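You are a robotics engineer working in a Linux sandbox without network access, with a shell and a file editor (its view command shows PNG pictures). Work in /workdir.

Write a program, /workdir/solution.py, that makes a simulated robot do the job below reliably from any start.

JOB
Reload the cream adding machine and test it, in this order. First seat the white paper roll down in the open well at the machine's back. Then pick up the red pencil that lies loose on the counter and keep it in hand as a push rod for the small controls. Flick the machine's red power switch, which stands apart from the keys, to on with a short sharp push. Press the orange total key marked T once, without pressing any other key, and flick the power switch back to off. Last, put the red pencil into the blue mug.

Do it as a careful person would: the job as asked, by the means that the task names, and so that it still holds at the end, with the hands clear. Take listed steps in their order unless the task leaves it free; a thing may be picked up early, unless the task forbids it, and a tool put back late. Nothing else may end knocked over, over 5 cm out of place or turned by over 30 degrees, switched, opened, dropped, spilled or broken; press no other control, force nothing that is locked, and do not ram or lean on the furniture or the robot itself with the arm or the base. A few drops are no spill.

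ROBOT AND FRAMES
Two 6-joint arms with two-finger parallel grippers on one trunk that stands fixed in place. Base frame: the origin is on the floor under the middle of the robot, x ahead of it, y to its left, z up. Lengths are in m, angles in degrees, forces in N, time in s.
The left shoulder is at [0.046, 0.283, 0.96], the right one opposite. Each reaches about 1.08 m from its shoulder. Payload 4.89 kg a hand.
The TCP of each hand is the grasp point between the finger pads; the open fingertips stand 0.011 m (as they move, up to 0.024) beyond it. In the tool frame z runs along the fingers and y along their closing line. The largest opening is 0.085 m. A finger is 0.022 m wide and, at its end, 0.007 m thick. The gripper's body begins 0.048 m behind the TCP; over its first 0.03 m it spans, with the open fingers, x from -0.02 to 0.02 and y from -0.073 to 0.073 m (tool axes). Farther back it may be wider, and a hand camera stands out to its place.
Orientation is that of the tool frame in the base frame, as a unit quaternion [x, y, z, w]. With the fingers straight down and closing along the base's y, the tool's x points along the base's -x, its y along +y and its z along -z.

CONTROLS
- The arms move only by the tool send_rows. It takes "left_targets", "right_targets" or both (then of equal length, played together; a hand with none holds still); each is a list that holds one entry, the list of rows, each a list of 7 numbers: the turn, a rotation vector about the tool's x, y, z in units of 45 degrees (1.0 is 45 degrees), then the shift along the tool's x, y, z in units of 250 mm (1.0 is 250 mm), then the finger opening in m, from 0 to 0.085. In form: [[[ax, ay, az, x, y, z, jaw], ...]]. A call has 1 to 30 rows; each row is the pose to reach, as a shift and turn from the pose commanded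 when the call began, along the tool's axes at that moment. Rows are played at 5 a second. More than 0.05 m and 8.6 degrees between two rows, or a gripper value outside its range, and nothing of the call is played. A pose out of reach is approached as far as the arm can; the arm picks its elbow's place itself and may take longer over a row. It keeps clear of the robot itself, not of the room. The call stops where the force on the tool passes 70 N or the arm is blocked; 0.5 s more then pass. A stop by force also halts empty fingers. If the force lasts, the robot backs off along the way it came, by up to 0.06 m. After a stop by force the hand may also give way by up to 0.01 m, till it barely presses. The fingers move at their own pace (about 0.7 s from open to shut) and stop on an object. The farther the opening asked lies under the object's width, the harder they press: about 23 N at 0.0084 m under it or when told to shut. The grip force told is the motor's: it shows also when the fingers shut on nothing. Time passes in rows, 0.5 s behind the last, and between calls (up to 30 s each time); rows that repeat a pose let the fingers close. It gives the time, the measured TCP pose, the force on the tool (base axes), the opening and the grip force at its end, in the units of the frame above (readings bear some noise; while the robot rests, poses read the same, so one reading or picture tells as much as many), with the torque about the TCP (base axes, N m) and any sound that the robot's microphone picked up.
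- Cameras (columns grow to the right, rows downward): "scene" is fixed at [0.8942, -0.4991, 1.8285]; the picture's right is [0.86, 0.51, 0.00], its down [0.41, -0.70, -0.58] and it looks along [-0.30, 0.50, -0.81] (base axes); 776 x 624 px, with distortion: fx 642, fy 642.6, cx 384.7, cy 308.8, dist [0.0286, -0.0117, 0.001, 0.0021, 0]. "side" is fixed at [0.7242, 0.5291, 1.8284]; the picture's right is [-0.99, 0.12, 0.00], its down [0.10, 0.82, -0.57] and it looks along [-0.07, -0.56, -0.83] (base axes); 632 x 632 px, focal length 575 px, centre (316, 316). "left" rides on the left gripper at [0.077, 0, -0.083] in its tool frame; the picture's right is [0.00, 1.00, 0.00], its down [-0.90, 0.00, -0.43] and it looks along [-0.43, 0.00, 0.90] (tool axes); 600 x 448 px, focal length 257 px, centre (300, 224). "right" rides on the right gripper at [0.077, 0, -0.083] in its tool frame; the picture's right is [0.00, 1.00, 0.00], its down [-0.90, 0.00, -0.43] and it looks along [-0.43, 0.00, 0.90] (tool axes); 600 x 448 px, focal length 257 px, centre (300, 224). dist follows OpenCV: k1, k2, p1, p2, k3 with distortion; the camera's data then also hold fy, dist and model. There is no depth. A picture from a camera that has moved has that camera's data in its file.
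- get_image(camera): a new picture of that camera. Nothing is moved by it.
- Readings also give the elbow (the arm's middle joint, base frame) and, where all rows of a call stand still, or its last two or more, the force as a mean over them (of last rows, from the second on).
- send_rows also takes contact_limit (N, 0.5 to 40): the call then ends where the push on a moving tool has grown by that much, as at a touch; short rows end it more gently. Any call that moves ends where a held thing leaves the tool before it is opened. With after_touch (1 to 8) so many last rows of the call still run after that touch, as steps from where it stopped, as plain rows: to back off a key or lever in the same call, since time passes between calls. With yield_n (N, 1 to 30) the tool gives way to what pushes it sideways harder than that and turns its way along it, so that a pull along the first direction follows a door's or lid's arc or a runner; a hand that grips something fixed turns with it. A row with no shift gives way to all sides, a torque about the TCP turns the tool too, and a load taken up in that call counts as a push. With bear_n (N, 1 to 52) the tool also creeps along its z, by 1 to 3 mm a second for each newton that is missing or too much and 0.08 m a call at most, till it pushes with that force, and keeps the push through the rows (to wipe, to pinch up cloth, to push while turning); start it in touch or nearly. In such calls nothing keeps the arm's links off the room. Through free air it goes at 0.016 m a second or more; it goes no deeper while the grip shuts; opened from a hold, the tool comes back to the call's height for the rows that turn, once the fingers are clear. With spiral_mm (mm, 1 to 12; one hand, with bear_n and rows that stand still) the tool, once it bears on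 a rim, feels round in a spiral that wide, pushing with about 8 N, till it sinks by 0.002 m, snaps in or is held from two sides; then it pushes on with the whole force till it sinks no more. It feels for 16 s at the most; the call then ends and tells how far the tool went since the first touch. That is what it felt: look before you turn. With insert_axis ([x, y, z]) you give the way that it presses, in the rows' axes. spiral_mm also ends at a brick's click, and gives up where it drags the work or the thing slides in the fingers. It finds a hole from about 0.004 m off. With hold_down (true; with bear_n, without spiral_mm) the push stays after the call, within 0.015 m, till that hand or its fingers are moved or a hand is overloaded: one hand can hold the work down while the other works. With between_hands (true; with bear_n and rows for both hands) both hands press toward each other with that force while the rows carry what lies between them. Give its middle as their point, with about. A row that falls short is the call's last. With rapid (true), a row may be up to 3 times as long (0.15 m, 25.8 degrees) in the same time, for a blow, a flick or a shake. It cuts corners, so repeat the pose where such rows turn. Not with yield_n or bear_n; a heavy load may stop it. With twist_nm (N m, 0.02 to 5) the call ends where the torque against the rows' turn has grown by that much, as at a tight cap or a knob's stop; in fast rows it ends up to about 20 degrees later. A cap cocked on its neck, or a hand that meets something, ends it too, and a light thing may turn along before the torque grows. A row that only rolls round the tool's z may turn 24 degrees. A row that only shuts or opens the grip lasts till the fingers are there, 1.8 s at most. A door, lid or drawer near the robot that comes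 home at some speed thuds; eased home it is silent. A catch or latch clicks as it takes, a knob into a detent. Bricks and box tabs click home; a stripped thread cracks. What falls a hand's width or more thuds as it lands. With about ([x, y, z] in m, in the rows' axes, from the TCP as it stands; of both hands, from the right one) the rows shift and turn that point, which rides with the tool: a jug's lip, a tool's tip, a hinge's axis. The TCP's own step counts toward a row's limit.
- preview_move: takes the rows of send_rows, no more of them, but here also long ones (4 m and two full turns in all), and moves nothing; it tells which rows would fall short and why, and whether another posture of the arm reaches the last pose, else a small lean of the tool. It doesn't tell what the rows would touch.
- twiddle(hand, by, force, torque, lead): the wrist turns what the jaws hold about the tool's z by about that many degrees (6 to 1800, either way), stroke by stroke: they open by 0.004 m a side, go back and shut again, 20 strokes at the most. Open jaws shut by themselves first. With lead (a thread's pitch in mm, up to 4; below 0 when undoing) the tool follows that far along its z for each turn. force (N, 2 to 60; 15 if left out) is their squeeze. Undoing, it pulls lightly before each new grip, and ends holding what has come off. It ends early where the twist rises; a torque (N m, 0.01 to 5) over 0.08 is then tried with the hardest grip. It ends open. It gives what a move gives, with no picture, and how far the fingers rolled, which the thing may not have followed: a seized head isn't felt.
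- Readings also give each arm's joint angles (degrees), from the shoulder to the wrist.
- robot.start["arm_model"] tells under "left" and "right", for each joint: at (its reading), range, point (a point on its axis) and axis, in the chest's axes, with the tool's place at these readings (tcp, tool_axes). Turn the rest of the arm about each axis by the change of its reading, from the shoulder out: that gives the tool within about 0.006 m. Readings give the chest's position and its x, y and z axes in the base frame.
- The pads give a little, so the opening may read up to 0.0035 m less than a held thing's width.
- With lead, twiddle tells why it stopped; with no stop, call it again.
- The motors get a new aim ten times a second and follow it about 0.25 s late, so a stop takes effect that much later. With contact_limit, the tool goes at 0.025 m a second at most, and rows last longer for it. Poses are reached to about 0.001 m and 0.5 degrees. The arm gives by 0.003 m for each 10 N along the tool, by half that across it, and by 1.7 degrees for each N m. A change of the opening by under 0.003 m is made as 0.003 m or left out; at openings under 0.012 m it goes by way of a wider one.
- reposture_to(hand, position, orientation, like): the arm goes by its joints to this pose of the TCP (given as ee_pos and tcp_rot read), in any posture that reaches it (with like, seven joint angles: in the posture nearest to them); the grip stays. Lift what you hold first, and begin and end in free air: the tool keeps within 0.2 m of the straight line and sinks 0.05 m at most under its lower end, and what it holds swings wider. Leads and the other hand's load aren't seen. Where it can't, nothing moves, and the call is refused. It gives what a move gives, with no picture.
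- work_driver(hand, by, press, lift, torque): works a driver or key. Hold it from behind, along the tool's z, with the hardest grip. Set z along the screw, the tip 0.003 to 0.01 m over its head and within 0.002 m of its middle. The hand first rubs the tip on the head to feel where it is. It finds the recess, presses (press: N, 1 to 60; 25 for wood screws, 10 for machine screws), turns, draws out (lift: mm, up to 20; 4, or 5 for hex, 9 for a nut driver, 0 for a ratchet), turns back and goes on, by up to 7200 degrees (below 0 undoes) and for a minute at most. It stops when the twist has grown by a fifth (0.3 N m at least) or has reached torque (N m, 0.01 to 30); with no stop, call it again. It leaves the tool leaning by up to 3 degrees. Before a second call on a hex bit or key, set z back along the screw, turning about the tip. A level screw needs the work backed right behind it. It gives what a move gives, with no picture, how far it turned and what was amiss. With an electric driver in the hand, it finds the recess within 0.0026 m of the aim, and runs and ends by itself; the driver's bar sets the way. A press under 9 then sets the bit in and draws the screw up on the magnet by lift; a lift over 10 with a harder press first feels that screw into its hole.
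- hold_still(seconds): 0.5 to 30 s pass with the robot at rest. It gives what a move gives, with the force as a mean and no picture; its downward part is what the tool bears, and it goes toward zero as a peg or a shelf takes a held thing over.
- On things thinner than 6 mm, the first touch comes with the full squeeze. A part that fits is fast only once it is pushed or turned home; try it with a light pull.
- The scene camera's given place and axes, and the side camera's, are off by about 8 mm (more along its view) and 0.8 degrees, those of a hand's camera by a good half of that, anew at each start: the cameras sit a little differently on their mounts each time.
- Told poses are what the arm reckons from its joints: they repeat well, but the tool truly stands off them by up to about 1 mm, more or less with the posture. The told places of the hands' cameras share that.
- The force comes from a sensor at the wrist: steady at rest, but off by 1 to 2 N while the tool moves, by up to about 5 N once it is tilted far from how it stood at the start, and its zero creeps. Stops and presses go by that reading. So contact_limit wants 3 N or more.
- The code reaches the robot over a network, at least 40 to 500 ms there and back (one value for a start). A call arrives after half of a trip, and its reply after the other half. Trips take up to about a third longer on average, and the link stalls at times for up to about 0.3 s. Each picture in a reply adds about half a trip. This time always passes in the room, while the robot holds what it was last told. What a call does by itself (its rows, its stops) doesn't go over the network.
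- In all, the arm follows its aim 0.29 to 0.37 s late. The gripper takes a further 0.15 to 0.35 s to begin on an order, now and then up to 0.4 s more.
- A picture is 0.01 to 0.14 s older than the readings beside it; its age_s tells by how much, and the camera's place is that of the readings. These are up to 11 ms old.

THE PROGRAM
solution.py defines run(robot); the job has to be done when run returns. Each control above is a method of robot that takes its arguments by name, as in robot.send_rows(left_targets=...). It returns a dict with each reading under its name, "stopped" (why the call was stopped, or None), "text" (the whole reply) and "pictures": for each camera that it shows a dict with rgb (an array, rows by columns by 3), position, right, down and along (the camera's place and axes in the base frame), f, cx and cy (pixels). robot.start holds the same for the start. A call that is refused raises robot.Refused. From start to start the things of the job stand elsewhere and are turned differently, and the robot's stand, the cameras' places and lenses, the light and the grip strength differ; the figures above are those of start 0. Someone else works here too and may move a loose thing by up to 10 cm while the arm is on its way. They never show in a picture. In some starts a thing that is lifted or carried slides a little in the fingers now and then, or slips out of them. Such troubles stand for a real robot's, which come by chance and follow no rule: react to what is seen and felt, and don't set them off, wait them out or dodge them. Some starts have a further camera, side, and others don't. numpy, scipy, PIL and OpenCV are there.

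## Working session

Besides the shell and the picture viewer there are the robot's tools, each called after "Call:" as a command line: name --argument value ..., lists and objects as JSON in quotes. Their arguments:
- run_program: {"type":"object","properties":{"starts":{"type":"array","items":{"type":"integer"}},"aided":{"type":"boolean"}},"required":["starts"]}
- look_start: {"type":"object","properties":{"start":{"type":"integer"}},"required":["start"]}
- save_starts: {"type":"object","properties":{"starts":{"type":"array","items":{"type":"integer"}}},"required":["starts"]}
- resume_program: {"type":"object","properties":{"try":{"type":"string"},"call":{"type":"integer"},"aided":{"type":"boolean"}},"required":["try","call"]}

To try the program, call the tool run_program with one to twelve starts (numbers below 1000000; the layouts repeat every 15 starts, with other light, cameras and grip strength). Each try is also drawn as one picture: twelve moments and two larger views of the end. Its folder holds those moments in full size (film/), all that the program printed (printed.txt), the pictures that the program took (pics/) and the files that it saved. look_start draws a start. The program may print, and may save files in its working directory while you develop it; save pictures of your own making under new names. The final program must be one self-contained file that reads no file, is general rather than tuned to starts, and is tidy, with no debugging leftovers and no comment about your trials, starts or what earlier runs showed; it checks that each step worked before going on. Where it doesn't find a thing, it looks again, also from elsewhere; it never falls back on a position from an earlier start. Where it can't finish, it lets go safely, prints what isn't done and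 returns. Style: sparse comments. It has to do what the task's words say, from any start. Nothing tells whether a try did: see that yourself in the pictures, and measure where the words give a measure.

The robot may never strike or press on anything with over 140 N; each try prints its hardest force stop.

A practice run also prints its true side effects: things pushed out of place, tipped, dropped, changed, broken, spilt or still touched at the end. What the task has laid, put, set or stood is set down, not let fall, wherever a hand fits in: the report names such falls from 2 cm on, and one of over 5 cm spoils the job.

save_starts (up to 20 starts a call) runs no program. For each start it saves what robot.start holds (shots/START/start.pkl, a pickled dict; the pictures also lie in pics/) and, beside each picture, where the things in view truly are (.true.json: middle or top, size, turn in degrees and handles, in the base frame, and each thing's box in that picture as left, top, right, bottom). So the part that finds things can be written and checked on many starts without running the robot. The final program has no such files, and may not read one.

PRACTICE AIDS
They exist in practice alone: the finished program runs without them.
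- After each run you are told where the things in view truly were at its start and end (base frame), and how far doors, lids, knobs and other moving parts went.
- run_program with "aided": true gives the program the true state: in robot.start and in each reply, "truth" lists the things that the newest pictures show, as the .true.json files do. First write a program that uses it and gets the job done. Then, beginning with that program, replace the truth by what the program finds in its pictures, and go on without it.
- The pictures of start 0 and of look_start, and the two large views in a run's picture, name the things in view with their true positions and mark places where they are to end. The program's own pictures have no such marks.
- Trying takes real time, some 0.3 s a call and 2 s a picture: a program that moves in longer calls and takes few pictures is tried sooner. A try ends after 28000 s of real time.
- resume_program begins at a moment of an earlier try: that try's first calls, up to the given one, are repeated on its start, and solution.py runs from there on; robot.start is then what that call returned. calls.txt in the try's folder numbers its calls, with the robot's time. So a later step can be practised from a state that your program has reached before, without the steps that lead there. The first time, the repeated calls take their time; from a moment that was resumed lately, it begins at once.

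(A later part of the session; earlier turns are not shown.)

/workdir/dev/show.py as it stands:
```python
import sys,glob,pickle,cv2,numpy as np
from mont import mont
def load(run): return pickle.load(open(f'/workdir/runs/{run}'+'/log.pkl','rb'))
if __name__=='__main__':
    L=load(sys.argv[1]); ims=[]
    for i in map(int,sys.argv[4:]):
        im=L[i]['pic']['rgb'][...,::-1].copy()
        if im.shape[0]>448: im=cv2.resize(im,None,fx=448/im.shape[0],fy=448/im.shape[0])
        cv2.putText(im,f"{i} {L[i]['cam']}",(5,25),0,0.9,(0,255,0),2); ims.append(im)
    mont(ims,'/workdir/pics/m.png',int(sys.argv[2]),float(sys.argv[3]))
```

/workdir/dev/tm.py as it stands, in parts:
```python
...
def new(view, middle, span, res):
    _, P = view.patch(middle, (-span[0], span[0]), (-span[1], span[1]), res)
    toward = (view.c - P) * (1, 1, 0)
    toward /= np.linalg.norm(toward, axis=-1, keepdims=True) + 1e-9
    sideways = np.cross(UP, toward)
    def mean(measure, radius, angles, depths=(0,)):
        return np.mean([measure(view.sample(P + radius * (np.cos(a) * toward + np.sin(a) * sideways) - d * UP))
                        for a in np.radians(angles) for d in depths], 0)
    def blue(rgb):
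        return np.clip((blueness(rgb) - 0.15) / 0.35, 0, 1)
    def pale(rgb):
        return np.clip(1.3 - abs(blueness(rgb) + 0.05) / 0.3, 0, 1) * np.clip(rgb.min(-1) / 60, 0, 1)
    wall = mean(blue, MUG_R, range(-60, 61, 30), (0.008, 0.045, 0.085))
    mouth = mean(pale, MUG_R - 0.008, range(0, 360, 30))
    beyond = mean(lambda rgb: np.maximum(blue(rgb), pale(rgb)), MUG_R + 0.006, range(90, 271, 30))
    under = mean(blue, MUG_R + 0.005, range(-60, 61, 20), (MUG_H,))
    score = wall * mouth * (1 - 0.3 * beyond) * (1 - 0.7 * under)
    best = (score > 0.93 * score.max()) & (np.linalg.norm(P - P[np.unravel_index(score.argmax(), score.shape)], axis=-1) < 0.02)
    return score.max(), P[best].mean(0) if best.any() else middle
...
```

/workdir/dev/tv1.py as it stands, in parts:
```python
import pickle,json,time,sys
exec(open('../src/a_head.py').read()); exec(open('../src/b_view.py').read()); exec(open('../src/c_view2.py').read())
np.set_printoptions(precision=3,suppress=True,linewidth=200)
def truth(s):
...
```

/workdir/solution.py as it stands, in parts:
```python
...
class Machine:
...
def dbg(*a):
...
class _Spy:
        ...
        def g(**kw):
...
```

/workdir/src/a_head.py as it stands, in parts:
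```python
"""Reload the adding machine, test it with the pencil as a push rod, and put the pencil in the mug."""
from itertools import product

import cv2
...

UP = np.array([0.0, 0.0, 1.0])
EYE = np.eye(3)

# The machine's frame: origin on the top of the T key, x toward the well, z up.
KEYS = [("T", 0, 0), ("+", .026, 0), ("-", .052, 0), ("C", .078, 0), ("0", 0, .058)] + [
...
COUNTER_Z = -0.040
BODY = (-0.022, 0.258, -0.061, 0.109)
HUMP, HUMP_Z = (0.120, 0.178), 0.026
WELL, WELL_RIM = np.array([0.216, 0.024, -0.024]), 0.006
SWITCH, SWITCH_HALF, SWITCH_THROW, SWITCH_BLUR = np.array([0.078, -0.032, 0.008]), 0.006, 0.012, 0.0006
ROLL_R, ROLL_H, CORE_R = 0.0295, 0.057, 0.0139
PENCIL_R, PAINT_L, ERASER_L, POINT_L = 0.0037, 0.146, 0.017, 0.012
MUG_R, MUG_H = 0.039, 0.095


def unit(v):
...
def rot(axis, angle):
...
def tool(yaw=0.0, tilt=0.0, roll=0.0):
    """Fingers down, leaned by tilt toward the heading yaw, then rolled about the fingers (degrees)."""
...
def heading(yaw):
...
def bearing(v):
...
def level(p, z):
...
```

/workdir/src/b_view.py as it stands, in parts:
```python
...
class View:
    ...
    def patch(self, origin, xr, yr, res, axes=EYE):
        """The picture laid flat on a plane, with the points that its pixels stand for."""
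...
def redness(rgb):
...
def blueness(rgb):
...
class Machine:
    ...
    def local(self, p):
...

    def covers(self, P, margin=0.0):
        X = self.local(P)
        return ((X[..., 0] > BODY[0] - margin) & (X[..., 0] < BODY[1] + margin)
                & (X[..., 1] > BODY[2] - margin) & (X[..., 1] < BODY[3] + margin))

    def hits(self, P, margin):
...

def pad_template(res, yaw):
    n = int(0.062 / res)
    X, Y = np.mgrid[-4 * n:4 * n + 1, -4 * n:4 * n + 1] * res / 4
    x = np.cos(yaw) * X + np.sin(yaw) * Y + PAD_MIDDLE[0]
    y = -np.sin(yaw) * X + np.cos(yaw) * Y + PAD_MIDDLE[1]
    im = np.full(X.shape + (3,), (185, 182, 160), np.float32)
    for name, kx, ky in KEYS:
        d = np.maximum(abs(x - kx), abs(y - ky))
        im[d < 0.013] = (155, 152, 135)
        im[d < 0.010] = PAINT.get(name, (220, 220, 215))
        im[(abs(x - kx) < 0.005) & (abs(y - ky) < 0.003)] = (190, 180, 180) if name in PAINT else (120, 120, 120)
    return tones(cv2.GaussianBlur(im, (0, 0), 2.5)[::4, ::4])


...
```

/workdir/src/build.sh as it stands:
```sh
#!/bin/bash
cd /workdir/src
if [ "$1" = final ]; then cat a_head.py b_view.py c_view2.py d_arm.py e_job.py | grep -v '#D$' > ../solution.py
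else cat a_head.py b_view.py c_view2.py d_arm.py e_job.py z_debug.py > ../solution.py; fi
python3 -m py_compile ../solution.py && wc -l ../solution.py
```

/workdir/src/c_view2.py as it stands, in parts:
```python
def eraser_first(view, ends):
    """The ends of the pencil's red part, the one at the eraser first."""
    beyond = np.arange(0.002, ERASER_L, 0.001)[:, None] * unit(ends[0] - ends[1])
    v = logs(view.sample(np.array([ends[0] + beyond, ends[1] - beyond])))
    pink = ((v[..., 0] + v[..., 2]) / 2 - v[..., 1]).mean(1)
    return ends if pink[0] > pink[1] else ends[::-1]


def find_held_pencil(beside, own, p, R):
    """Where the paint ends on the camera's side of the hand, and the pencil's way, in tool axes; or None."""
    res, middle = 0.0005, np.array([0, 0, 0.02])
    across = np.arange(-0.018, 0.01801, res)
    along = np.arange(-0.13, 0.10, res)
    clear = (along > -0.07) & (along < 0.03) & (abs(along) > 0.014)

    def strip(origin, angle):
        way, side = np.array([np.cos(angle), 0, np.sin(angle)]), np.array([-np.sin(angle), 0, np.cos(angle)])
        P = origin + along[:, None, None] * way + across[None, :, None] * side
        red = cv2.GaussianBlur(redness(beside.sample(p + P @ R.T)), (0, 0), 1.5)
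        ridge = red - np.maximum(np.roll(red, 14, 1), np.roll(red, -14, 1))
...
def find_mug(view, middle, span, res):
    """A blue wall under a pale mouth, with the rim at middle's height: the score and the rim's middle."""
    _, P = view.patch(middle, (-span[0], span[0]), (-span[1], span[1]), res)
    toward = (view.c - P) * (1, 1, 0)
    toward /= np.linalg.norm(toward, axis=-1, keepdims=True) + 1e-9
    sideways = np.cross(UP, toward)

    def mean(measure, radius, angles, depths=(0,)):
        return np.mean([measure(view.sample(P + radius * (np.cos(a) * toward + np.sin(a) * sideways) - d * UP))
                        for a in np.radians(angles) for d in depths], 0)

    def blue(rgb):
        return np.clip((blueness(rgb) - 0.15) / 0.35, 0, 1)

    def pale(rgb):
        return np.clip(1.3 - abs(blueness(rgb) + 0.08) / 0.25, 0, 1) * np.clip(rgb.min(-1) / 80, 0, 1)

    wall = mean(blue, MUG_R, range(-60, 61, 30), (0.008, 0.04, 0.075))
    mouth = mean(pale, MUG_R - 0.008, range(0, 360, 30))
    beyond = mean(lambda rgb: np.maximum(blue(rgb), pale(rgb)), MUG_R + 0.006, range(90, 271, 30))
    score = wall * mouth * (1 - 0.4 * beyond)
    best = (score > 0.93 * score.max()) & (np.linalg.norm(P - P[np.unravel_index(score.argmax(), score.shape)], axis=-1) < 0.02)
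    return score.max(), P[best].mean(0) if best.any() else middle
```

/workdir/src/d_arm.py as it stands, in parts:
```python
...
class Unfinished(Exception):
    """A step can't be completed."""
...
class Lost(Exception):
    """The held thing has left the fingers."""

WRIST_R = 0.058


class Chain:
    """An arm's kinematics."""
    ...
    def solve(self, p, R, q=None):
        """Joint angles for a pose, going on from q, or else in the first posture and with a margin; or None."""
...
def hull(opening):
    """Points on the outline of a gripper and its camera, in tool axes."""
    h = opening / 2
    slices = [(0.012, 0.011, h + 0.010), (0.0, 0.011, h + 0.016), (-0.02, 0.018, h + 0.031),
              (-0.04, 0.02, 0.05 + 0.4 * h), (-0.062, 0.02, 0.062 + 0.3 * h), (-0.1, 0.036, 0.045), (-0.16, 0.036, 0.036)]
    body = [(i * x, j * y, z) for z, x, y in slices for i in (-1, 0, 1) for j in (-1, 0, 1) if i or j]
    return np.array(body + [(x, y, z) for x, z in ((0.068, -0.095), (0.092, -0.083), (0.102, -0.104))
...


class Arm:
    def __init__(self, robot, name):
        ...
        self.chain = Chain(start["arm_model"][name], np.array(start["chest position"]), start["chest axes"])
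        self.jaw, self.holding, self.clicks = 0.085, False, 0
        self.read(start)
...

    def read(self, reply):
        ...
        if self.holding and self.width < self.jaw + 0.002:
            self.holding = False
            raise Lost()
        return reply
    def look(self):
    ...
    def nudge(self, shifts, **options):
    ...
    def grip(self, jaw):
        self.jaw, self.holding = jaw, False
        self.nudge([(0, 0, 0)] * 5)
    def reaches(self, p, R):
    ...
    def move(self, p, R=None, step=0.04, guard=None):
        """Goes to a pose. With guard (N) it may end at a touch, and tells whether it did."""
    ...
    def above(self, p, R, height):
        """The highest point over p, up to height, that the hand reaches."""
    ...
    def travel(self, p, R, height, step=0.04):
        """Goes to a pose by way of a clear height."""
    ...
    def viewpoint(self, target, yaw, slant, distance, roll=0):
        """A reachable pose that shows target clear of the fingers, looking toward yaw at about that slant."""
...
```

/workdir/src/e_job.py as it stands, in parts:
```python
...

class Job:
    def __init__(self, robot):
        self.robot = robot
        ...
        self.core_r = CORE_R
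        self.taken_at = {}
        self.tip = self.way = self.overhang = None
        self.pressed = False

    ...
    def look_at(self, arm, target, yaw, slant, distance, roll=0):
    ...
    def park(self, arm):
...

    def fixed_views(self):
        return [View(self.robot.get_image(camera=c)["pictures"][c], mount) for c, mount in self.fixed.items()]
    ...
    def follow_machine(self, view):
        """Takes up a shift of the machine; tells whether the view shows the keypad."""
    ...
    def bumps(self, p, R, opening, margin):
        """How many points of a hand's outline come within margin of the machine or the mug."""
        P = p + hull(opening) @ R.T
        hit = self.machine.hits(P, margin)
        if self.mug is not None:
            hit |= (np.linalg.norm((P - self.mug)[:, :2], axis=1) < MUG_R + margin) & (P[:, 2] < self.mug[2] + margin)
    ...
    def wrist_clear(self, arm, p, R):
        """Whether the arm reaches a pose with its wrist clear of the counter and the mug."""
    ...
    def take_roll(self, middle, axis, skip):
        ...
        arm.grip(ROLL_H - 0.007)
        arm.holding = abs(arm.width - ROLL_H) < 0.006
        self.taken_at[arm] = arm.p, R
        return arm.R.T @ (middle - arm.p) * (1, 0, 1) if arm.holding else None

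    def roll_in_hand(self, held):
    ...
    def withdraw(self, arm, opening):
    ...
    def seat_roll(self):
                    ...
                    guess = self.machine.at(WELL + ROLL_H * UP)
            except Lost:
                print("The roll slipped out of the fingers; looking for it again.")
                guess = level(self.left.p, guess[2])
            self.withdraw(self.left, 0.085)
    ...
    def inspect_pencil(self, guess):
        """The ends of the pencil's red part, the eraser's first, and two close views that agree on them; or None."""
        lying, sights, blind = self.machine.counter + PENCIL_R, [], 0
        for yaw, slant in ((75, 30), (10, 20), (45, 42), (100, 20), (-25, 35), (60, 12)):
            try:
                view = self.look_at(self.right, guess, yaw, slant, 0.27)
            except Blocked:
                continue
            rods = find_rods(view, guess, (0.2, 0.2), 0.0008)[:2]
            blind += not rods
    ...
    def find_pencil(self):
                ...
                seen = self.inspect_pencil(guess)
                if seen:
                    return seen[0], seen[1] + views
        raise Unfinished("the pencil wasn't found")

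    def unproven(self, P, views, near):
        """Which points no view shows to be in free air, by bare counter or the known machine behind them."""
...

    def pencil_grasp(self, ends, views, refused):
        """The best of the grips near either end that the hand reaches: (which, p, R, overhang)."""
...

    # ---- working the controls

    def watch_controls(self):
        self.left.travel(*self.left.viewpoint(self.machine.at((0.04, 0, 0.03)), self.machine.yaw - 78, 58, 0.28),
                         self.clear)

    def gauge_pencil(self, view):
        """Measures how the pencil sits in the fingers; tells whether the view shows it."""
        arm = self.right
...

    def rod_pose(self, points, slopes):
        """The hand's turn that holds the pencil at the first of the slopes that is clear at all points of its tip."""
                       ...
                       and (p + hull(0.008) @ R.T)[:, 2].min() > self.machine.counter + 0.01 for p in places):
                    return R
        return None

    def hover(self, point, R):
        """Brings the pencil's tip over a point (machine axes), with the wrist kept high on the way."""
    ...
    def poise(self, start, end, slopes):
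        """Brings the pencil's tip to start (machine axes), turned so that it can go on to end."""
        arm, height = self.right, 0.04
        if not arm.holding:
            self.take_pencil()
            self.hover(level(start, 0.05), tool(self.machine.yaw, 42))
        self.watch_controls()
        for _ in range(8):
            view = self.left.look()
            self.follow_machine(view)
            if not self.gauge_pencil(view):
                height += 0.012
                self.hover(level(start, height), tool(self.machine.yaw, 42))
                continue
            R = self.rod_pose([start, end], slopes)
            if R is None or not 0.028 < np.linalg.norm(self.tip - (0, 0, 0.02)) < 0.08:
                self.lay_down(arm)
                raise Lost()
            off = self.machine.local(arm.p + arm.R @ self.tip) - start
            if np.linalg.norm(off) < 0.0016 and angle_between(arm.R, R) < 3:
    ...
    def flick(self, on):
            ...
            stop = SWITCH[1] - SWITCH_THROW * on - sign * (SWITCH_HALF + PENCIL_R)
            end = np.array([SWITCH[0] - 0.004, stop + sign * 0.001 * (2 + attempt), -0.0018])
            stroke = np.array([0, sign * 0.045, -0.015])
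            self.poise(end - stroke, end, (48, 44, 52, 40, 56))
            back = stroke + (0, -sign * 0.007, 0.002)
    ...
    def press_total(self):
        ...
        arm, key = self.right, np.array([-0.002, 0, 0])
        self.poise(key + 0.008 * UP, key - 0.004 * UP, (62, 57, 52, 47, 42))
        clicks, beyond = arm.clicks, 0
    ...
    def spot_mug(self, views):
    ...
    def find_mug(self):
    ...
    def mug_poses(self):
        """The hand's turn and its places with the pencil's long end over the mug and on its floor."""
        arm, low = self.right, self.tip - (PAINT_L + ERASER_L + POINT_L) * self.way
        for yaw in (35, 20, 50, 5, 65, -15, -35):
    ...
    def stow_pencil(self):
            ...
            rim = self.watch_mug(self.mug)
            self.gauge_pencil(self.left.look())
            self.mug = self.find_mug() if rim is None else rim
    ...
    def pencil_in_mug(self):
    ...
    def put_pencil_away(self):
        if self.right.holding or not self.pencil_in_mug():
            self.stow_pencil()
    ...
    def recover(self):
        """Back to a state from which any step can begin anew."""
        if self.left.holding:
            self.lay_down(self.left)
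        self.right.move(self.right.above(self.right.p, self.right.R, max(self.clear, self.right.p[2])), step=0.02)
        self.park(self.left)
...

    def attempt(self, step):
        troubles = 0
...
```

```bash
cd /workdir && cp -r src src_v13 && python3 - <<'E'
def sub(f,a,b):
    s=open(f).read(); assert s.count(a)==1,(f,a,s.count(a)); open(f,'w').write(s.replace(a,b))
def between(f,a,b,new):
    s=open(f).read(); assert s.count(a)==1 and s.count(b)==1,(a,b,s.count(a),s.count(b))
    i,j=s.index(a),s.index(b); assert i<j; open(f,'w').write(s[:i]+new+s[j:])
f='src/a_head.py'
sub(f,'''BODY = (-0.022, 0.258, -0.061, 0.109)
HUMP, HUMP_Z = (0.120, 0.178), 0.026
''','''BODY, HUMP_Z = (-0.022, 0.258, -0.061, 0.109), 0.026
BLOCKS = [(BODY, -0.006), ((-0.012, 0.09, -0.012, 0.096), 0.001), ((0.07, 0.086, -0.052, -0.024), 0.008),
          ((0.1, *BODY[1:]), 0.008), ((0.12, 0.178, *BODY[2:]), HUMP_Z)]
''')
sub(f,'''PENCIL_R, PAINT_L, ERASER_L, POINT_L = 0.0037, 0.146, 0.017, 0.012
MUG_R, MUG_H = 0.039, 0.095
''','''PENCIL_R, PAINT_L, BARE_L = 0.0037, 0.146, (0.017, 0.012)  # unpainted: eraser, point
PENCIL_L = PAINT_L + sum(BARE_L)
MUG_R, MUG_H = 0.039, 0.095

FINGERTIP, WRIST_R = 0.024, 0.058
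LEVER, GRIP_DEPTH = 0.052, 0.012  # the pencil's working grip: length that stands out, place along the fingers
''')
sub(f,"UP = np.array([0.0, 0.0, 1.0])\nEYE = np.eye(3)\n","EYE = np.eye(3)\nUP = EYE[2]\n")
sub(f,"from itertools import product\n","from collections import namedtuple\nfrom itertools import product\n")
f='src/b_view.py'
between(f,"    def covers(self","def pad_template",'''    def covers(self, P, margin=0.0, box=BODY):
        X = self.local(P)
        return ((X[..., 0] > box[0] - margin) & (X[..., 0] < box[1] + margin)
                & (X[..., 1] > box[2] - margin) & (X[..., 1] < box[3] + margin))

    def top(self, P, margin=0.0):
        """The height of the machine, or else of the counter, at points."""
        return self.o[2] + np.max([np.where(self.covers(P, margin, box), z, COUNTER_Z) for box, z in BLOCKS], 0)


''')
f='src/c_view2.py'
sub(f,"np.arange(0.002, ERASER_L, 0.001)","np.arange(0.002, BARE_L[0], 0.001)")
sub(f,"def find_held_pencil(beside, own, p, R):","def find_held_pencil(beside, own, p, R, depth):")
sub(f,"np.array([0, 0, 0.02])\n    across = np.arange(-0.018, 0.01801, res)","np.array([0, 0, depth])\n    across = np.arange(-0.02, 0.02001, res)")
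sub(f,"abs(blueness(rgb) + 0.08) / 0.25, 0, 1) * np.clip(rgb.min(-1) / 80, 0, 1)","abs(blueness(rgb) + 0.05) / 0.3, 0, 1) * np.clip(rgb.min(-1) / 60, 0, 1)")
sub(f,"(0.008, 0.04, 0.075))","(0.008, 0.045, 0.085))")
sub(f,'''    score = wall * mouth * (1 - 0.4 * beyond)
    best = (score > 0.93 * score.max()) & (np.linalg.norm(P - P[np.unravel_index(score.argmax(), score.shape)], axis=-1) < 0.02)
''','''    before = mean(blue, MUG_R + 0.005, range(-60, 61, 20), (MUG_H,))
    score = wall * mouth * (1 - 0.3 * beyond) * (1 - 0.7 * before)
    peak = P[np.unravel_index(score.argmax(), score.shape)]
    best = (score > 0.93 * score.max()) & (np.linalg.norm(P - peak, axis=-1) < 0.02)
''')
f='src/d_arm.py'
sub(f,"WRIST_R = 0.058\n\n\n","")
sub(f,"slices = [(0.012, 0.011, h + 0.010), (0.0, 0.011, h + 0.016)","slices = [(FINGERTIP - 7.2 * h * h, 0.011, h + 0.008), (0.0, 0.011, h + 0.016)")
sub(f,"self.jaw, self.holding, self.clicks = 0.085, False, 0","self.jaw, self.holding, self.clicks = 0.085, None, 0")
sub(f,'''            self.holding = False
            raise Lost()''','''            lost, self.holding = self.holding, None
            raise Lost(lost)''')
sub(f,"self.jaw, self.holding = jaw, False","self.jaw, self.holding = jaw, None")
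f='src/e_job.py'
sub(f,"class Job:\n",'''Grasp = namedtuple("Grasp", "arm end at p R")


class Job:
''')
sub(f,'''        self.taken_at = {}
        self.tip = self.way = self.overhang = None
''','''        self.roll_place = self.pencil_place = None
        self.end = self.tip = self.way = None  # the pencil's end on the camera's side of the hand, in tool axes
''')
sub(f,'''    def fixed_views(self):''','''    def other(self, arm):
        return self.left if arm is self.right else self.right

    def fixed_views(self):''')
sub(f,"        hit = self.machine.hits(P, margin)\n","        hit = self.machine.covers(P, margin) & (P[:, 2] < self.machine.top(P, margin) + margin)\n")
sub(f,'''        arm.holding = abs(arm.width - ROLL_H) < 0.006
        self.taken_at[arm] = arm.p, R
        return arm.R.T @ (middle - arm.p) * (1, 0, 1) if arm.holding else None
''','''        if abs(arm.width - ROLL_H) > 0.006:
            return None
        arm.holding, self.roll_place = "roll", (arm.p, R)
        return arm.R.T @ (middle - arm.p) * (1, 0, 1)
''')
sub(f,'''        lying, sights, blind = self.machine.counter + PENCIL_R, [], 0
        for yaw, slant in ((75, 30), (10, 20), (45, 42), (100, 20), (-25, 35), (60, 12)):
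            try:
                view = self.look_at(self.right, guess, yaw, slant, 0.27)
''','''        lying, sights, blind = self.machine.counter + PENCIL_R, [], 0
        arm, sign = (self.left, -1) if guess[1] > self.machine.o[1] else (self.right, 1)
        self.park(self.other(arm))
        for yaw, slant in ((75, 30), (10, 20), (45, 42), (100, 20), (-25, 35), (60, 12)):
            try:
                view = self.look_at(arm, guess, sign * yaw, slant, 0.27)
''')
sub(f,'''                if seen:
                    return seen[0], seen[1] + views
''','''                if seen:
                    return seen[0], seen[1] + views
            self.park(self.left)
''')
between(f,"    def pencil_grasp(","    # ---- working the controls",'''    def pencil_grasp(self, ends, views, refused, arms):
        """The best grip near either end of the lying pencil that one of the hands reaches."""
        options, outline = [], hull(0.02)
        corners = np.array([(x, y, FINGERTIP) for x in (-0.01, 0.01) for y in (-0.015, 0.015)])
        for end, lever, pitch, lean in product((0, 1), (0.05, 0.036, 0.062, 0.078),
                                               (0, 6, -6, 12, -12, 20, -20, -28, -36), (0, 4, -4)):
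            way = unit(ends[end] - ends[1 - end])
            at = ends[end] + (BARE_L[end] - lever) * way
            R = tool(bearing(-way)) @ rot(EYE[1], np.radians(pitch)) @ rot(EYE[0], np.radians(lean))
            p = at - 0.016 * R[:, 2]
            tips = p + corners @ R.T
            p[2] += max(0, (self.machine.top(tips) - tips[:, 2]).max())
            bite = at[2] - (p + corners @ R.T)[:, 2].min()
            cost = (60 * abs(lever - 0.05) + 0.15 * abs(pitch) + 0.5 * abs(lean) + 3000 * max(0, 0.0032 - bite)
                    + 5 * self.bumps(p + 0.0045 * UP, R, 0.02, 0.004)
                    + 0.4 * self.unproven(p + outline[16:] * (1.15, 1.15, 1) @ R.T, views, at).sum())
            options += [(cost + (arm is self.right) + 0.5 * (end == (arm is self.right))
                         + 2 * sum(g.end == end and np.linalg.norm(g.at - at) < 0.02 for g in refused),
                         Grasp(arm, end, at, p, R)) for arm in arms if bite > 0.002]
        for cost, grasp in sorted(options, key=lambda o: o[0]):
            if all(grasp.arm.reaches(grasp.p + z * UP, grasp.R) for z in (-0.004, 0.05)):
                dbg("grasp", round(cost, 1), grasp.arm.name, grasp.end, grasp.p, grasp.R[:, 2])  #D
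                return grasp
        raise Unfinished("the pencil is out of reach")

    def pencil_offset(self, arm, at, end):
        """How far sideways the pencil's near end lies from where it was seen, or None where it is gone."""
        way, side = unit(end - at), unit(np.cross(UP, end - at))
        im, P = arm.look().patch(end, (-0.03, 0.012), (-0.012, 0.012), 0.0004, np.c_[way, side, UP])
        red = cv2.GaussianBlur(redness(im), (0, 0), 1.0)
        paint = red > (np.percentile(red, 90) + np.percentile(red, 30)) / 2
        rows = np.flatnonzero(paint.sum(1) > 10)
        if np.percentile(red, 90) < 0.45 or len(rows) < 40 or rows[0] > 2:
            return None
        last = rows[np.flatnonzero(np.diff(np.r_[rows, 999]) > 2)[0]]
        sideways = (P[:last + 1][paint[:last + 1]].mean(0) - end) @ side
        return sideways * side if abs((P[last, 0] - end) @ way) < 0.008 and abs(sideways) < 0.005 else None

    def close_on_pencil(self, arm, end, tip, way, lift=0.0):
        arm.jaw = 0.0
        arm.nudge([lift * UP] * 6)
        if 0.003 < arm.width < 0.012:
            arm.holding = "pencil"
            self.end, self.tip, self.way = end, arm.R.T @ (tip - arm.p), arm.R.T @ way
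        return arm.holding

    def grip_pencil(self, ends, grasp):
        """One attempt at the planned grip; tells whether the pencil is in hand."""
        arm, end, at, p, R = grasp
        seen, way = ends[end], unit(ends[end] - at)
        self.park(self.other(arm))
        arm.jaw = 0.02
        arm.travel(arm.above(p + 0.05 * UP, R, p[2] + 0.08), R, self.clear)
        for height in (0.028, 0.008):
            offset = self.pencil_offset(arm, at, seen)
            dbg("offset", offset is not None and offset * 1e3)  #D
            if offset is None:
                return False
            p, at, seen = p + offset, at + offset, seen + offset
            if arm.move(p + height * UP, R, 0.005, guard=4):
                return False
        on_counter = at[2] < self.machine.counter + 0.01
        touched = arm.move(p - 0.005 * on_counter * UP, R, 0.001, guard=3)
        dbg("touch", touched, (arm.p - p) * 1e3)  #D
        if on_counter or self.pencil_place is None:
            self.pencil_place = ends
        return arm.p[2] < p[2] + 0.005 and self.close_on_pencil(arm, end, seen + BARE_L[end] * way, way, 0.0003 * touched)

    def take_pencil(self):
        """Picks the pencil up with either hand, and returns that hand."""
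        refused, seen = [], None
        self.park(self.left)
        self.park(self.right)
        self.mug = self.spot_mug(self.fixed_views())
        if self.mug is None:
            self.mug = self.find_mug()
            self.park(self.left)
        for _ in range(8):
            ends, views = seen or self.find_pencil()
            grasp = self.pencil_grasp(ends, views, refused, (self.left, self.right))
            arm = grasp.arm
            if self.grip_pencil(ends, grasp):
                arm.move(arm.above(arm.p, arm.R, arm.p[2] + 0.045), step=0.012)
                return arm
            arm.grip(0.02)
            arm.move(arm.above(arm.p, arm.R, self.clear), step=0.02)
            arm.jaw = 0.085
            seen = self.inspect_pencil(ends.mean(0))
            if seen and np.abs(seen[0] - ends).max() < 0.004:
                refused.append(grasp)
        raise Unfinished("the pencil can't be picked up")

    def lay_down(self, arm):
        """Sets what the hand holds back where it was taken."""
        p, R = self.roll_place if arm.holding == "roll" else self.pencil_grasp(self.pencil_place, [], [], [arm])[3:]
        arm.travel(p + 0.04 * UP, R, self.clear + 0.06, 0.025)
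        arm.move(p - 0.003 * UP, R, 0.002, guard=4)
        self.withdraw(arm, min(0.085, arm.width + 0.02))

    # ---- getting the pencil deep between the right hand's pads

    def skew(self):
        return np.degrees(np.arctan2(self.way[2], self.way[0]))

    def depth(self):
        return self.tip[2] - self.tip[0] * self.way[2] / self.way[0]

    def well_held(self):
        return (self.right.holding and abs(self.tip[0] - LEVER) < 0.013 and abs(self.depth() - GRIP_DEPTH) < 0.006
                and -3 < self.skew() < 24)

    def gauge_pencil(self, arm, view):
        """Measures how the pencil sits in a hand's fingers; tells whether the other hand's view shows it."""
        seen = find_held_pencil(view, arm.look(), arm.p, arm.R, self.depth())
        if seen:
            self.tip, self.way = seen[0] + BARE_L[self.end] * seen[1], seen[1]
        dbg("held", arm.name, seen and "%.1f %.1f %.1f" % (self.tip[0] * 1e3, self.depth() * 1e3, self.skew()), arm.width)  #D
        return seen is not None

    def beside_pencil(self, arm, way, skew):
        """A hand's turn for a hand-over, with its camera toward way; the hands lean apart round the pencil."""
        lean = -12 if arm is self.right else -60
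        return (tool(bearing(-way), np.degrees(np.arcsin(-way[2])))
                @ rot(EYE[0], np.radians(lean)) @ rot(EYE[1], np.radians(skew)))

    def taking_pose(self, taker, p, R):
        """The free end of the pencil in a hand at (p, R), its way, and the other hand's pose to take it there."""
        tip, way = p + R @ (self.tip - PENCIL_L * self.way), -R @ self.way
        lever = np.clip(PENCIL_L - self.tip[0] - 0.068, 0.025, LEVER)
        turn = self.beside_pencil(taker, way, 10 if taker is self.right else -10)
        return tip, way, tip - lever * way - GRIP_DEPTH * turn[:, 2], turn

    def giving_pose(self, giver):
        taker = self.other(giver)
        for x, y, z, yaw in product((0.01, -0.02, -0.05), (-0.12, -0.15, -0.08), (0.1, 0.12), (45, 30, 60)):
            way = heading(yaw) * (1 if giver is self.left else -1)
            R = self.beside_pencil(giver, way, self.skew())
            p = self.machine.at((x, y, z)) + PENCIL_L / 2 * way - R @ self.tip
            hands = [(giver, p, R), (taker, *self.taking_pose(taker, p, R)[2:])]
            if all(not self.bumps(at, turn, 0.04, 0.01) and self.wrist_clear(arm, at, turn)
                   and arm.reaches(at - 0.075 * turn[:, 2], turn) for arm, at, turn in hands):
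                return p, R
        raise Unfinished("there is no room to pass the pencil between the hands")

    def pass_pencil(self, giver):
        taker = self.other(giver)
        p, R = self.giving_pose(giver)
        giver.travel(p, R, self.clear if np.linalg.norm(giver.p - p) > 0.06 else 0, 0.025)
        taker.jaw = 0.06
        for back in (0.06, 0.045, 0.065):
            _, _, p, R = self.taking_pose(taker, giver.p, giver.R)
            taker.travel(p - back * R[:, 2], R, self.clear if np.linalg.norm(taker.p - p) > 0.12 else 0)
            if self.gauge_pencil(giver, taker.look()):
                break
        tip, way, p, R = self.taking_pose(taker, giver.p, giver.R)
        taker.jaw = 0.035
        taker.move(p - 0.035 * R[:, 2], R, 0.01)
        taken = not taker.move(p, R, 0.005, guard=4) and self.close_on_pencil(taker, 1 - self.end, tip, way)
        dbg("pass", giver.name, taken, giver.width, taker.width, taker.force)  #D
        free = giver if taken else taker
        free.grip(0.035)
        free.move(free.p - 0.065 * free.R[:, 2], step=0.02)

    def secure_pencil(self):
        for _ in range(7):
            if self.well_held():
                return
            self.pass_pencil(next((arm for arm in (self.left, self.right) if arm.holding), None) or self.take_pencil())
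        raise Unfinished("the pencil can't be gripped well")

''')
between(f,'''    def watch_controls(self):''',"    def rod_pose(",'''    def watch_controls(self):
        self.left.jaw = 0.085
        self.left.travel(*self.left.viewpoint(self.machine.at((0.04, 0, 0.03)), self.machine.yaw - 78, 58, 0.28),
                         self.clear)

''')
between(f,'''        arm, height = self.right, 0.04
''','''            off = self.machine.local(arm.p + arm.R @ self.tip) - start''','''        arm, height = self.right, 0.04
        for _ in range(10):
            if not self.well_held():
                self.secure_pencil()
                self.watch_controls()
                self.hover(level(start, height), tool(self.machine.yaw, 45))
            self.watch_controls()
            view = self.left.look()
            self.follow_machine(view)
            if not self.gauge_pencil(arm, view):
                height += 0.008
                self.hover(level(start, height), tool(self.machine.yaw, 42))
                continue
            if not self.well_held():
                continue
            R = self.rod_pose([start, end], slopes)
''')
sub(f,'''                    return R
        return None
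''','''                    return R
        raise Unfinished("there is no room to work the controls")
''')
sub(f,"np.array([SWITCH[0] - 0.004, stop","np.array([SWITCH[0] - 0.003, stop")
sub(f,"(48, 44, 52, 40, 56))","(58, 54, 62, 50, 66))")
sub(f,"(62, 57, 52, 47, 42))","(68, 63, 58, 53, 48))")
sub(f,"self.tip - (PAINT_L + ERASER_L + POINT_L) * self.way","self.tip - PENCIL_L * self.way")
sub(f,'''        if not arm.holding:
            self.take_pencil()
        if arm.R[2, 0] < 0.5:
''','''        if not self.well_held():
            self.secure_pencil()
            self.watch_controls()
        if arm.R[2, 0] < 0.5:
''')
sub(f,"self.gauge_pencil(self.left.look())","self.gauge_pencil(arm, self.left.look())")
sub(f,"if self.right.holding or not self.pencil_in_mug():","if self.left.holding or self.right.holding or not self.pencil_in_mug():")
between(f,'''        if self.left.holding:
            self.lay_down(self.left)
''',"    def attempt(",'''        if self.left.holding == "roll":
            self.lay_down(self.left)
        for arm in (self.left, self.right):
            if not arm.holding or self.other(arm).holding:
                if self.other(arm).holding and np.linalg.norm(self.left.p - self.right.p) < 0.1:
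                    self.withdraw(arm, 0.035)
                arm.move(arm.above(arm.p, arm.R, self.clear), step=0.02)
                arm.jaw = 0.085
                self.park(arm)

''')
sub(f,'''            except Lost:
                print("What was held is out of the fingers; looking for it again.")
''','''            except Lost as thing:
                print(f"The {thing} is out of the fingers; looking for it again.")
''')
E
src/build.sh; grep -n "HUMP\b\|overhang\|taken_at\|ERASER_L\|POINT_L\|\.hits" solution.py; cat dev/tw.py | head -40
```

```text
1461 ../solution.py
from show import *
exec(open('../solution.py').read())
from tv1 import truth
for s in (12,4,1,10,5,0):
    class Rb: pass
    rb=Rb(); rb.start=pickle.load(open(f'../shots/{s}/start.pkl','rb')); T=truth(s)
    J=Job(rb); J.machine=Machine([*T['adding machine total key']['handles'][0],0])
    m=np.array(T['mug']['centre']); m[:2]-=0.019*heading(T['mug']['yaw'])[:2]; m[2]=0.975; J.mug=m
    out=[]
    for sk in (0,-8):
        J.tip=np.array([0.047,0,0.0205]); J.way=np.array([np.cos(np.radians(sk)),0,np.sin(np.radians(sk))])
        for pts,sl in (([(0.074,0.011,0.013),(0.074,-0.034,-0.002)],(48,44,52,40,56)),([(0,0,0.008),(0,0,-0.004)],(62,57,52,47,42)),([(0.074,-0.087,0.013),(0.074,-0.042,-0.002)],(48,44,52,40,56))):
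            R=J.rod_pose([np.array(p) for p in pts],sl); out.append(R is not None and (round(bearing(R[:,2])),round(np.degrees(np.arccos(-R[2,2])))))
    R,over,inside=J.mug_poses(); q=J.right.chain.solve(over,R)
    print(s,out,'mug',round(bearing(R[:,2])),np.degrees(q).round(), np.degrees(J.right.chain.solve(J.machine.at((-0.01,-0.14,0.13)),tool(bearing(R[:,2]),10,180))).round())
print(J.right.chain.forward(q)[3][3], J.right.chain.forward(q)[2][4]-J.right.chain.forward(q)[2][3])
```

```bash
cd /workdir && python3 - <<'E'
def between(f,a,b,new):
    s=open(f).read(); assert s.count(a)==1 and s.count(b)==1,(a,b,s.count(a),s.count(b))
    i,j=s.index(a),s.index(b); assert i<j; open(f,'w').write(s[:i]+new+s[j:])
between('src/e_job.py','''        for arm in (self.left, self.right):
            if not arm.holding or self.other''',"    def attempt(",'''        for arm in sorted((self.left, self.right), key=lambda a: bool(a.holding)):
            if not arm.holding and np.linalg.norm(self.left.p - self.right.p) < 0.1:
                self.withdraw(arm, 0.035)
            arm.move(arm.above(arm.p, arm.R, self.clear), step=0.02)
            if not arm.holding:
                arm.jaw = 0.085
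                self.park(arm)

''')
E
src/build.sh; cd dev; cat > tw.py <<'E'
from show import *
import time
exec(open('../solution.py').read())
from tv1 import truth
def seth(J,L,d,sk):
    J.way=np.array([np.cos(np.radians(sk)),0,np.sin(np.radians(sk))]); J.tip=np.array([0,0,d])+L*J.way
for s in range(15):
    class Rb: pass
    rb=Rb(); rb.start=pickle.load(open(f'../shots/{s}/start.pkl','rb')); T=truth(s)
    J=Job(rb); J.machine=Machine([*T['adding machine total key']['handles'][0],0])
    m=np.array(T['mug']['centre']); m[:2]-=0.019*heading(T['mug']['yaw'])[:2]; m[2]=0.975; J.mug=m
    out=[]
    seth(J,LEVER,GRIP_DEPTH,10)
    for pts,sl in (([(0.075,0.011,0.013),(0.075,-0.036,-0.002)],(58,54,62,50,66)),([(0,0,0.008),(0,0,-0.004)],(68,63,58,53,48)),([(0.075,-0.087,0.013),(0.075,-0.040,-0.002)],(58,54,62,50,66))):
        R=J.rod_pose([np.array(p) for p in pts],sl); out.append((round(bearing(R[:,2])),round(np.degrees(np.arccos(-R[2,2])))))
    R,over,inside=J.mug_poses()
    g=[]
    for giver,sk in ((J.left,0),(J.right,0),(J.right,-36),(J.left,20),(J.right,20)):
        seth(J,0.05,0.02,sk); p,Rg=J.giving_pose(giver); _,_,pt,Rt=J.taking_pose(J.other(giver),p,Rg)
        A=p+hull(0.008)@Rg.T; B=pt+hull(0.035)@Rt.T
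        d=np.linalg.norm(A[:,None]-B[None],axis=-1).min()
        M=J.machine.local(p+Rg@(J.tip-PENCIL_L/2*J.way))
        g.append('%d,%d,%d/%d:%d'%(*np.rint(M*100),round(bearing(Rg@J.way))%180,d*1e3))
    P=T['pencil']; e=np.array(P['centre'])+np.outer([1,-1],heading(P['yaw']))*0.073; e[:,2]=0.8837
    t0=time.time(); gr=J.pencil_grasp(e,[],[],(J.left,J.right))
    print(s,out,'mug',round(bearing(R[:,2])),*g,gr.arm.name,gr.end,round(np.degrees(np.arccos(-gr.R[2,2]))),round(time.time()-t0,1))
E
python3 tw.py
```

```text
1461 ../solution.pyTraceback (most recent call last):
  File "/workdir/dev/tw.py", line 19, in <module>
    seth(J,0.05,0.02,sk); p,Rg=J.giving_pose(giver); _,_,pt,Rt=J.taking_pose(J.other(giver),p,Rg)
                               ~~~~~~~~~~~~~^^^^^^^
  File "<string>", line 1145, in giving_pose
Unfinished: there is no room to pass the pencil between the hands
```

```bash
cd /workdir/dev; cat > tw2.py <<'E'
exec(open('tw.py').read().split('for s in range')[0])
s=0
class Rb: pass
rb=Rb(); rb.start=pickle.load(open(f'../shots/{s}/start.pkl','rb')); T=truth(s)
J=Job(rb); J.machine=Machine([*T['adding machine total key']['handles'][0],0]); print(J.machine.pose)
for giver,sk in ((J.left,0),(J.right,0),(J.right,-36),(J.left,20),(J.right,20)):
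  seth(J,0.05,0.02,sk); taker=J.other(giver)
  for x,y,z,yaw in ((0.01,-0.12,0.1,45),(-0.05,-0.15,0.1,45)):
    way = heading(yaw) * (1 if giver is J.left else -1)
    R = J.beside_pencil(giver, way, J.skew())
    p = J.machine.at((x, y, z)) + PENCIL_L / 2 * way - R @ J.tip
    for arm,at,turn in [(giver, p, R), (taker, *J.taking_pose(taker, p, R)[2:])]:
        q=arm.chain.solve(at,turn)
        print(giver.name,sk,arm.name,at.round(3),turn[:,2].round(2),J.bumps(at,turn,0.04,0.01),J.wrist_clear(arm,at,turn),arm.reaches(at-0.075*turn[:,2],turn),None if q is None else np.degrees(q).round())
E
python3 tw2.py
```

```text
[0.742 0.096 0.92  0.   ]
left 0 left [0.766 0.015 1.03 ] [ 0.61 -0.61 -0.5 ] 0 False True [  12.   34.   95.  184.   62. -108.]
left 0 right [ 0.73  -0.049  1.032] [-0.27  0.02 -0.96] 0 True False [ 17.  50.  32.  67.  84. -30.]
left 0 left [ 0.706 -0.015  1.03 ] [ 0.61 -0.61 -0.5 ] 0 False True [  16.   30.  102.  188.   66. -105.]
left 0 right [ 0.67  -0.079  1.032] [-0.27  0.02 -0.96] 0 True True [ 16.  37.  55.  77.  85. -31.]
right 0 right [ 0.728 -0.053  1.04 ] [-0.15  0.15 -0.98] 0 True True [ 15.  40.  49.  84.  80. -30.]
right 0 left [0.771 0.01  1.026] [ 0.48 -0.73 -0.49] 0 False True [   9.   36.   91.  177.   50. -112.]
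right 0 right [ 0.668 -0.083  1.04 ] [-0.15  0.15 -0.98] 0 True True [ 14.  29.  67.  90.  80. -31.]
right 0 left [ 0.711 -0.02   1.026] [ 0.48 -0.73 -0.49] 0 False True [  13.   32.   99.  183.   53. -109.]
right -36 right [ 0.72  -0.061  1.036] [ 0.3   0.53 -0.79] 0 True True [  9.  24.  91. 140.  61. -25.]
right -36 left [0.771 0.01  1.026] [ 0.48 -0.73 -0.49] 0 False True [   9.   36.   91.  177.   50. -112.]
right -36 right [ 0.66  -0.091  1.036] [ 0.3   0.53 -0.79] 0 True True [  7.  15. 103. 142.  60. -28.]
right -36 left [ 0.711 -0.02   1.026] [ 0.48 -0.73 -0.49] 0 False True [  13.   32.   99.  183.   53. -109.]
left 20 left [0.762 0.009 1.029] [ 0.82 -0.33 -0.47] 0 False True [  20.   35.   96.  192.   88. -102.]
left 20 right [ 0.73  -0.049  1.032] [-0.27  0.02 -0.96] 0 True False [ 17.  50.  32.  67.  84. -30.]
left 20 left [ 0.702 -0.021  1.029] [ 0.82 -0.33 -0.47] 0 False True [  25.   32.  101.  195.   93. -100.]
left 20 right [ 0.67  -0.079  1.032] [-0.27  0.02 -0.96] 0 True True [ 16.  37.  55.  77.  85. -31.]
right 20 right [ 0.733 -0.048  1.038] [-0.38 -0.1  -0.92] 0 False False None
right 20 left [0.771 0.01  1.026] [ 0.48 -0.73 -0.49] 0 False True [   9.   36.   91.  177.   50. -112.]
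right 20 right [ 0.673 -0.078  1.038] [-0.38 -0.1  -0.92] 0 True False [ 18.  45.  39.  61.  89. -30.]
right 20 left [ 0.711 -0.02   1.026] [ 0.48 -0.73 -0.49] 0 False True [  13.   32.   99.  183.   53. -109.]
```

```bash
cd /workdir && python3 - <<'E'
def sub(f,a,b):
    s=open(f).read(); assert s.count(a)==1,(f,a,s.count(a)); open(f,'w').write(s.replace(a,b))
sub('src/e_job.py','''        for x, y, z, yaw in product((0.01, -0.02, -0.05), (-0.12, -0.15, -0.08), (0.1, 0.12), (45, 30, 60)):
            way = heading(yaw) * (1 if giver is self.left else -1)
''','''        for x, y, z, rise in product((0.01, -0.02, -0.05), (-0.12, -0.15, -0.08), (0.11, 0.13), (0.2, 0.35, 0.5)):
            way = unit(heading(45) + rise * UP) * (1 if giver is self.left else -1)
''')
sub('dev/tw.py',"round(bearing(Rg@J.way))%180","round(abs(np.degrees(np.arcsin((Rg@J.way)[2]))))")
E
src/build.sh; cd dev; python3 tw.py
```

```text
1461 ../solution.py
0 [(0, 48), (0, 58), (0, 48)] mug 35 1,-12,11/11:23 1,-12,11/11:44 1,-12,11/11:49 1,-12,11/11:15 1,-12,11/19:17 left 1 0 0.1
1 [(0, 48), (0, 58), (0, 48)] mug 35 1,-12,11/19:23 1,-12,11/11:44 1,-12,11/11:49 1,-12,11/19:15 1,-12,11/27:17 left 1 0 0.1
2 [(0, 48), (0, 58), (0, 48)] mug 35 1,-12,11/19:23 1,-12,11/11:44 1,-12,11/11:49 1,-12,11/19:15 1,-12,11/27:17 left 1 0 0.1
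3 [(0, 48), (0, 58), (0, 48)] mug 35 1,-12,11/19:23 1,-12,11/11:44 1,-12,11/11:49 1,-12,11/19:15 1,-12,11/27:17 left 1 0 0.1
4 [(0, 48), (0, 48), (0, 48)] mug 50 1,-12,11/19:23 1,-12,11/11:44 1,-12,11/11:49 1,-12,11/19:15 1,-12,11/27:17 left 1 0 0.1
5 [(0, 48), (-12, 58), (0, 48)] mug 35 1,-12,11/11:23 1,-12,11/11:44 1,-12,11/11:49 1,-12,11/11:15 1,-12,11/19:17 left 1 0 0.1
6 [(0, 48), (0, 58), (0, 48)] mug 35 1,-12,11/11:23 1,-12,11/11:44 1,-12,11/11:49 1,-12,11/11:15 1,-12,11/19:17 left 1 0 0.1
7 [(0, 48), (0, 58), (0, 48)] mug 35 1,-12,11/11:23 1,-12,11/11:44 1,-12,11/11:49 1,-12,11/11:15 1,-12,11/19:17 left 1 0 0.1
8 [(0, 48), (0, 58), (0, 48)] mug 35 1,-12,11/19:23 1,-12,11/11:44 1,-12,11/11:49 1,-12,11/19:15 1,-12,11/27:17 left 1 0 0.1
9 [(0, 48), (0, 58), (0, 48)] mug 35 1,-12,11/19:23 1,-12,11/11:44 1,-12,11/11:49 1,-12,11/19:15 1,-12,11/27:17 left 1 0 0.1
10 [(0, 48), (-12, 58), (0, 48)] mug 50 1,-12,11/19:23 1,-12,11/11:44 1,-12,11/11:49 1,-12,11/19:15 1,-12,11/27:17 left 0 0 0.1
11 [(0, 48), (0, 58), (0, 48)] mug 35 1,-12,11/19:23 1,-12,11/11:44 1,-12,11/11:49 1,-12,11/19:15 1,-12,11/27:17 left 1 0 0.1
12 [(0, 48), (-12, 58), (0, 48)] mug 35 1,-12,11/19:23 1,-12,11/11:44 1,-12,11/11:49 1,-12,11/19:15 1,-12,11/27:17 left 1 0 0.2
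13 [(0, 48), (0, 58), (0, 48)] mug 35 1,-12,11/11:23 1,-12,11/11:44 1,-12,11/11:49 1,-12,11/11:15 1,-12,11/19:17 left 1 0 0.1
14 [(0, 48), (0, 58), (0, 48)] mug 35 1,-12,11/19:23 1,-12,11/11:44 1,-12,11/11:49 1,-12,11/19:15 1,-12,11/27:17 right 0 0 0.3
```

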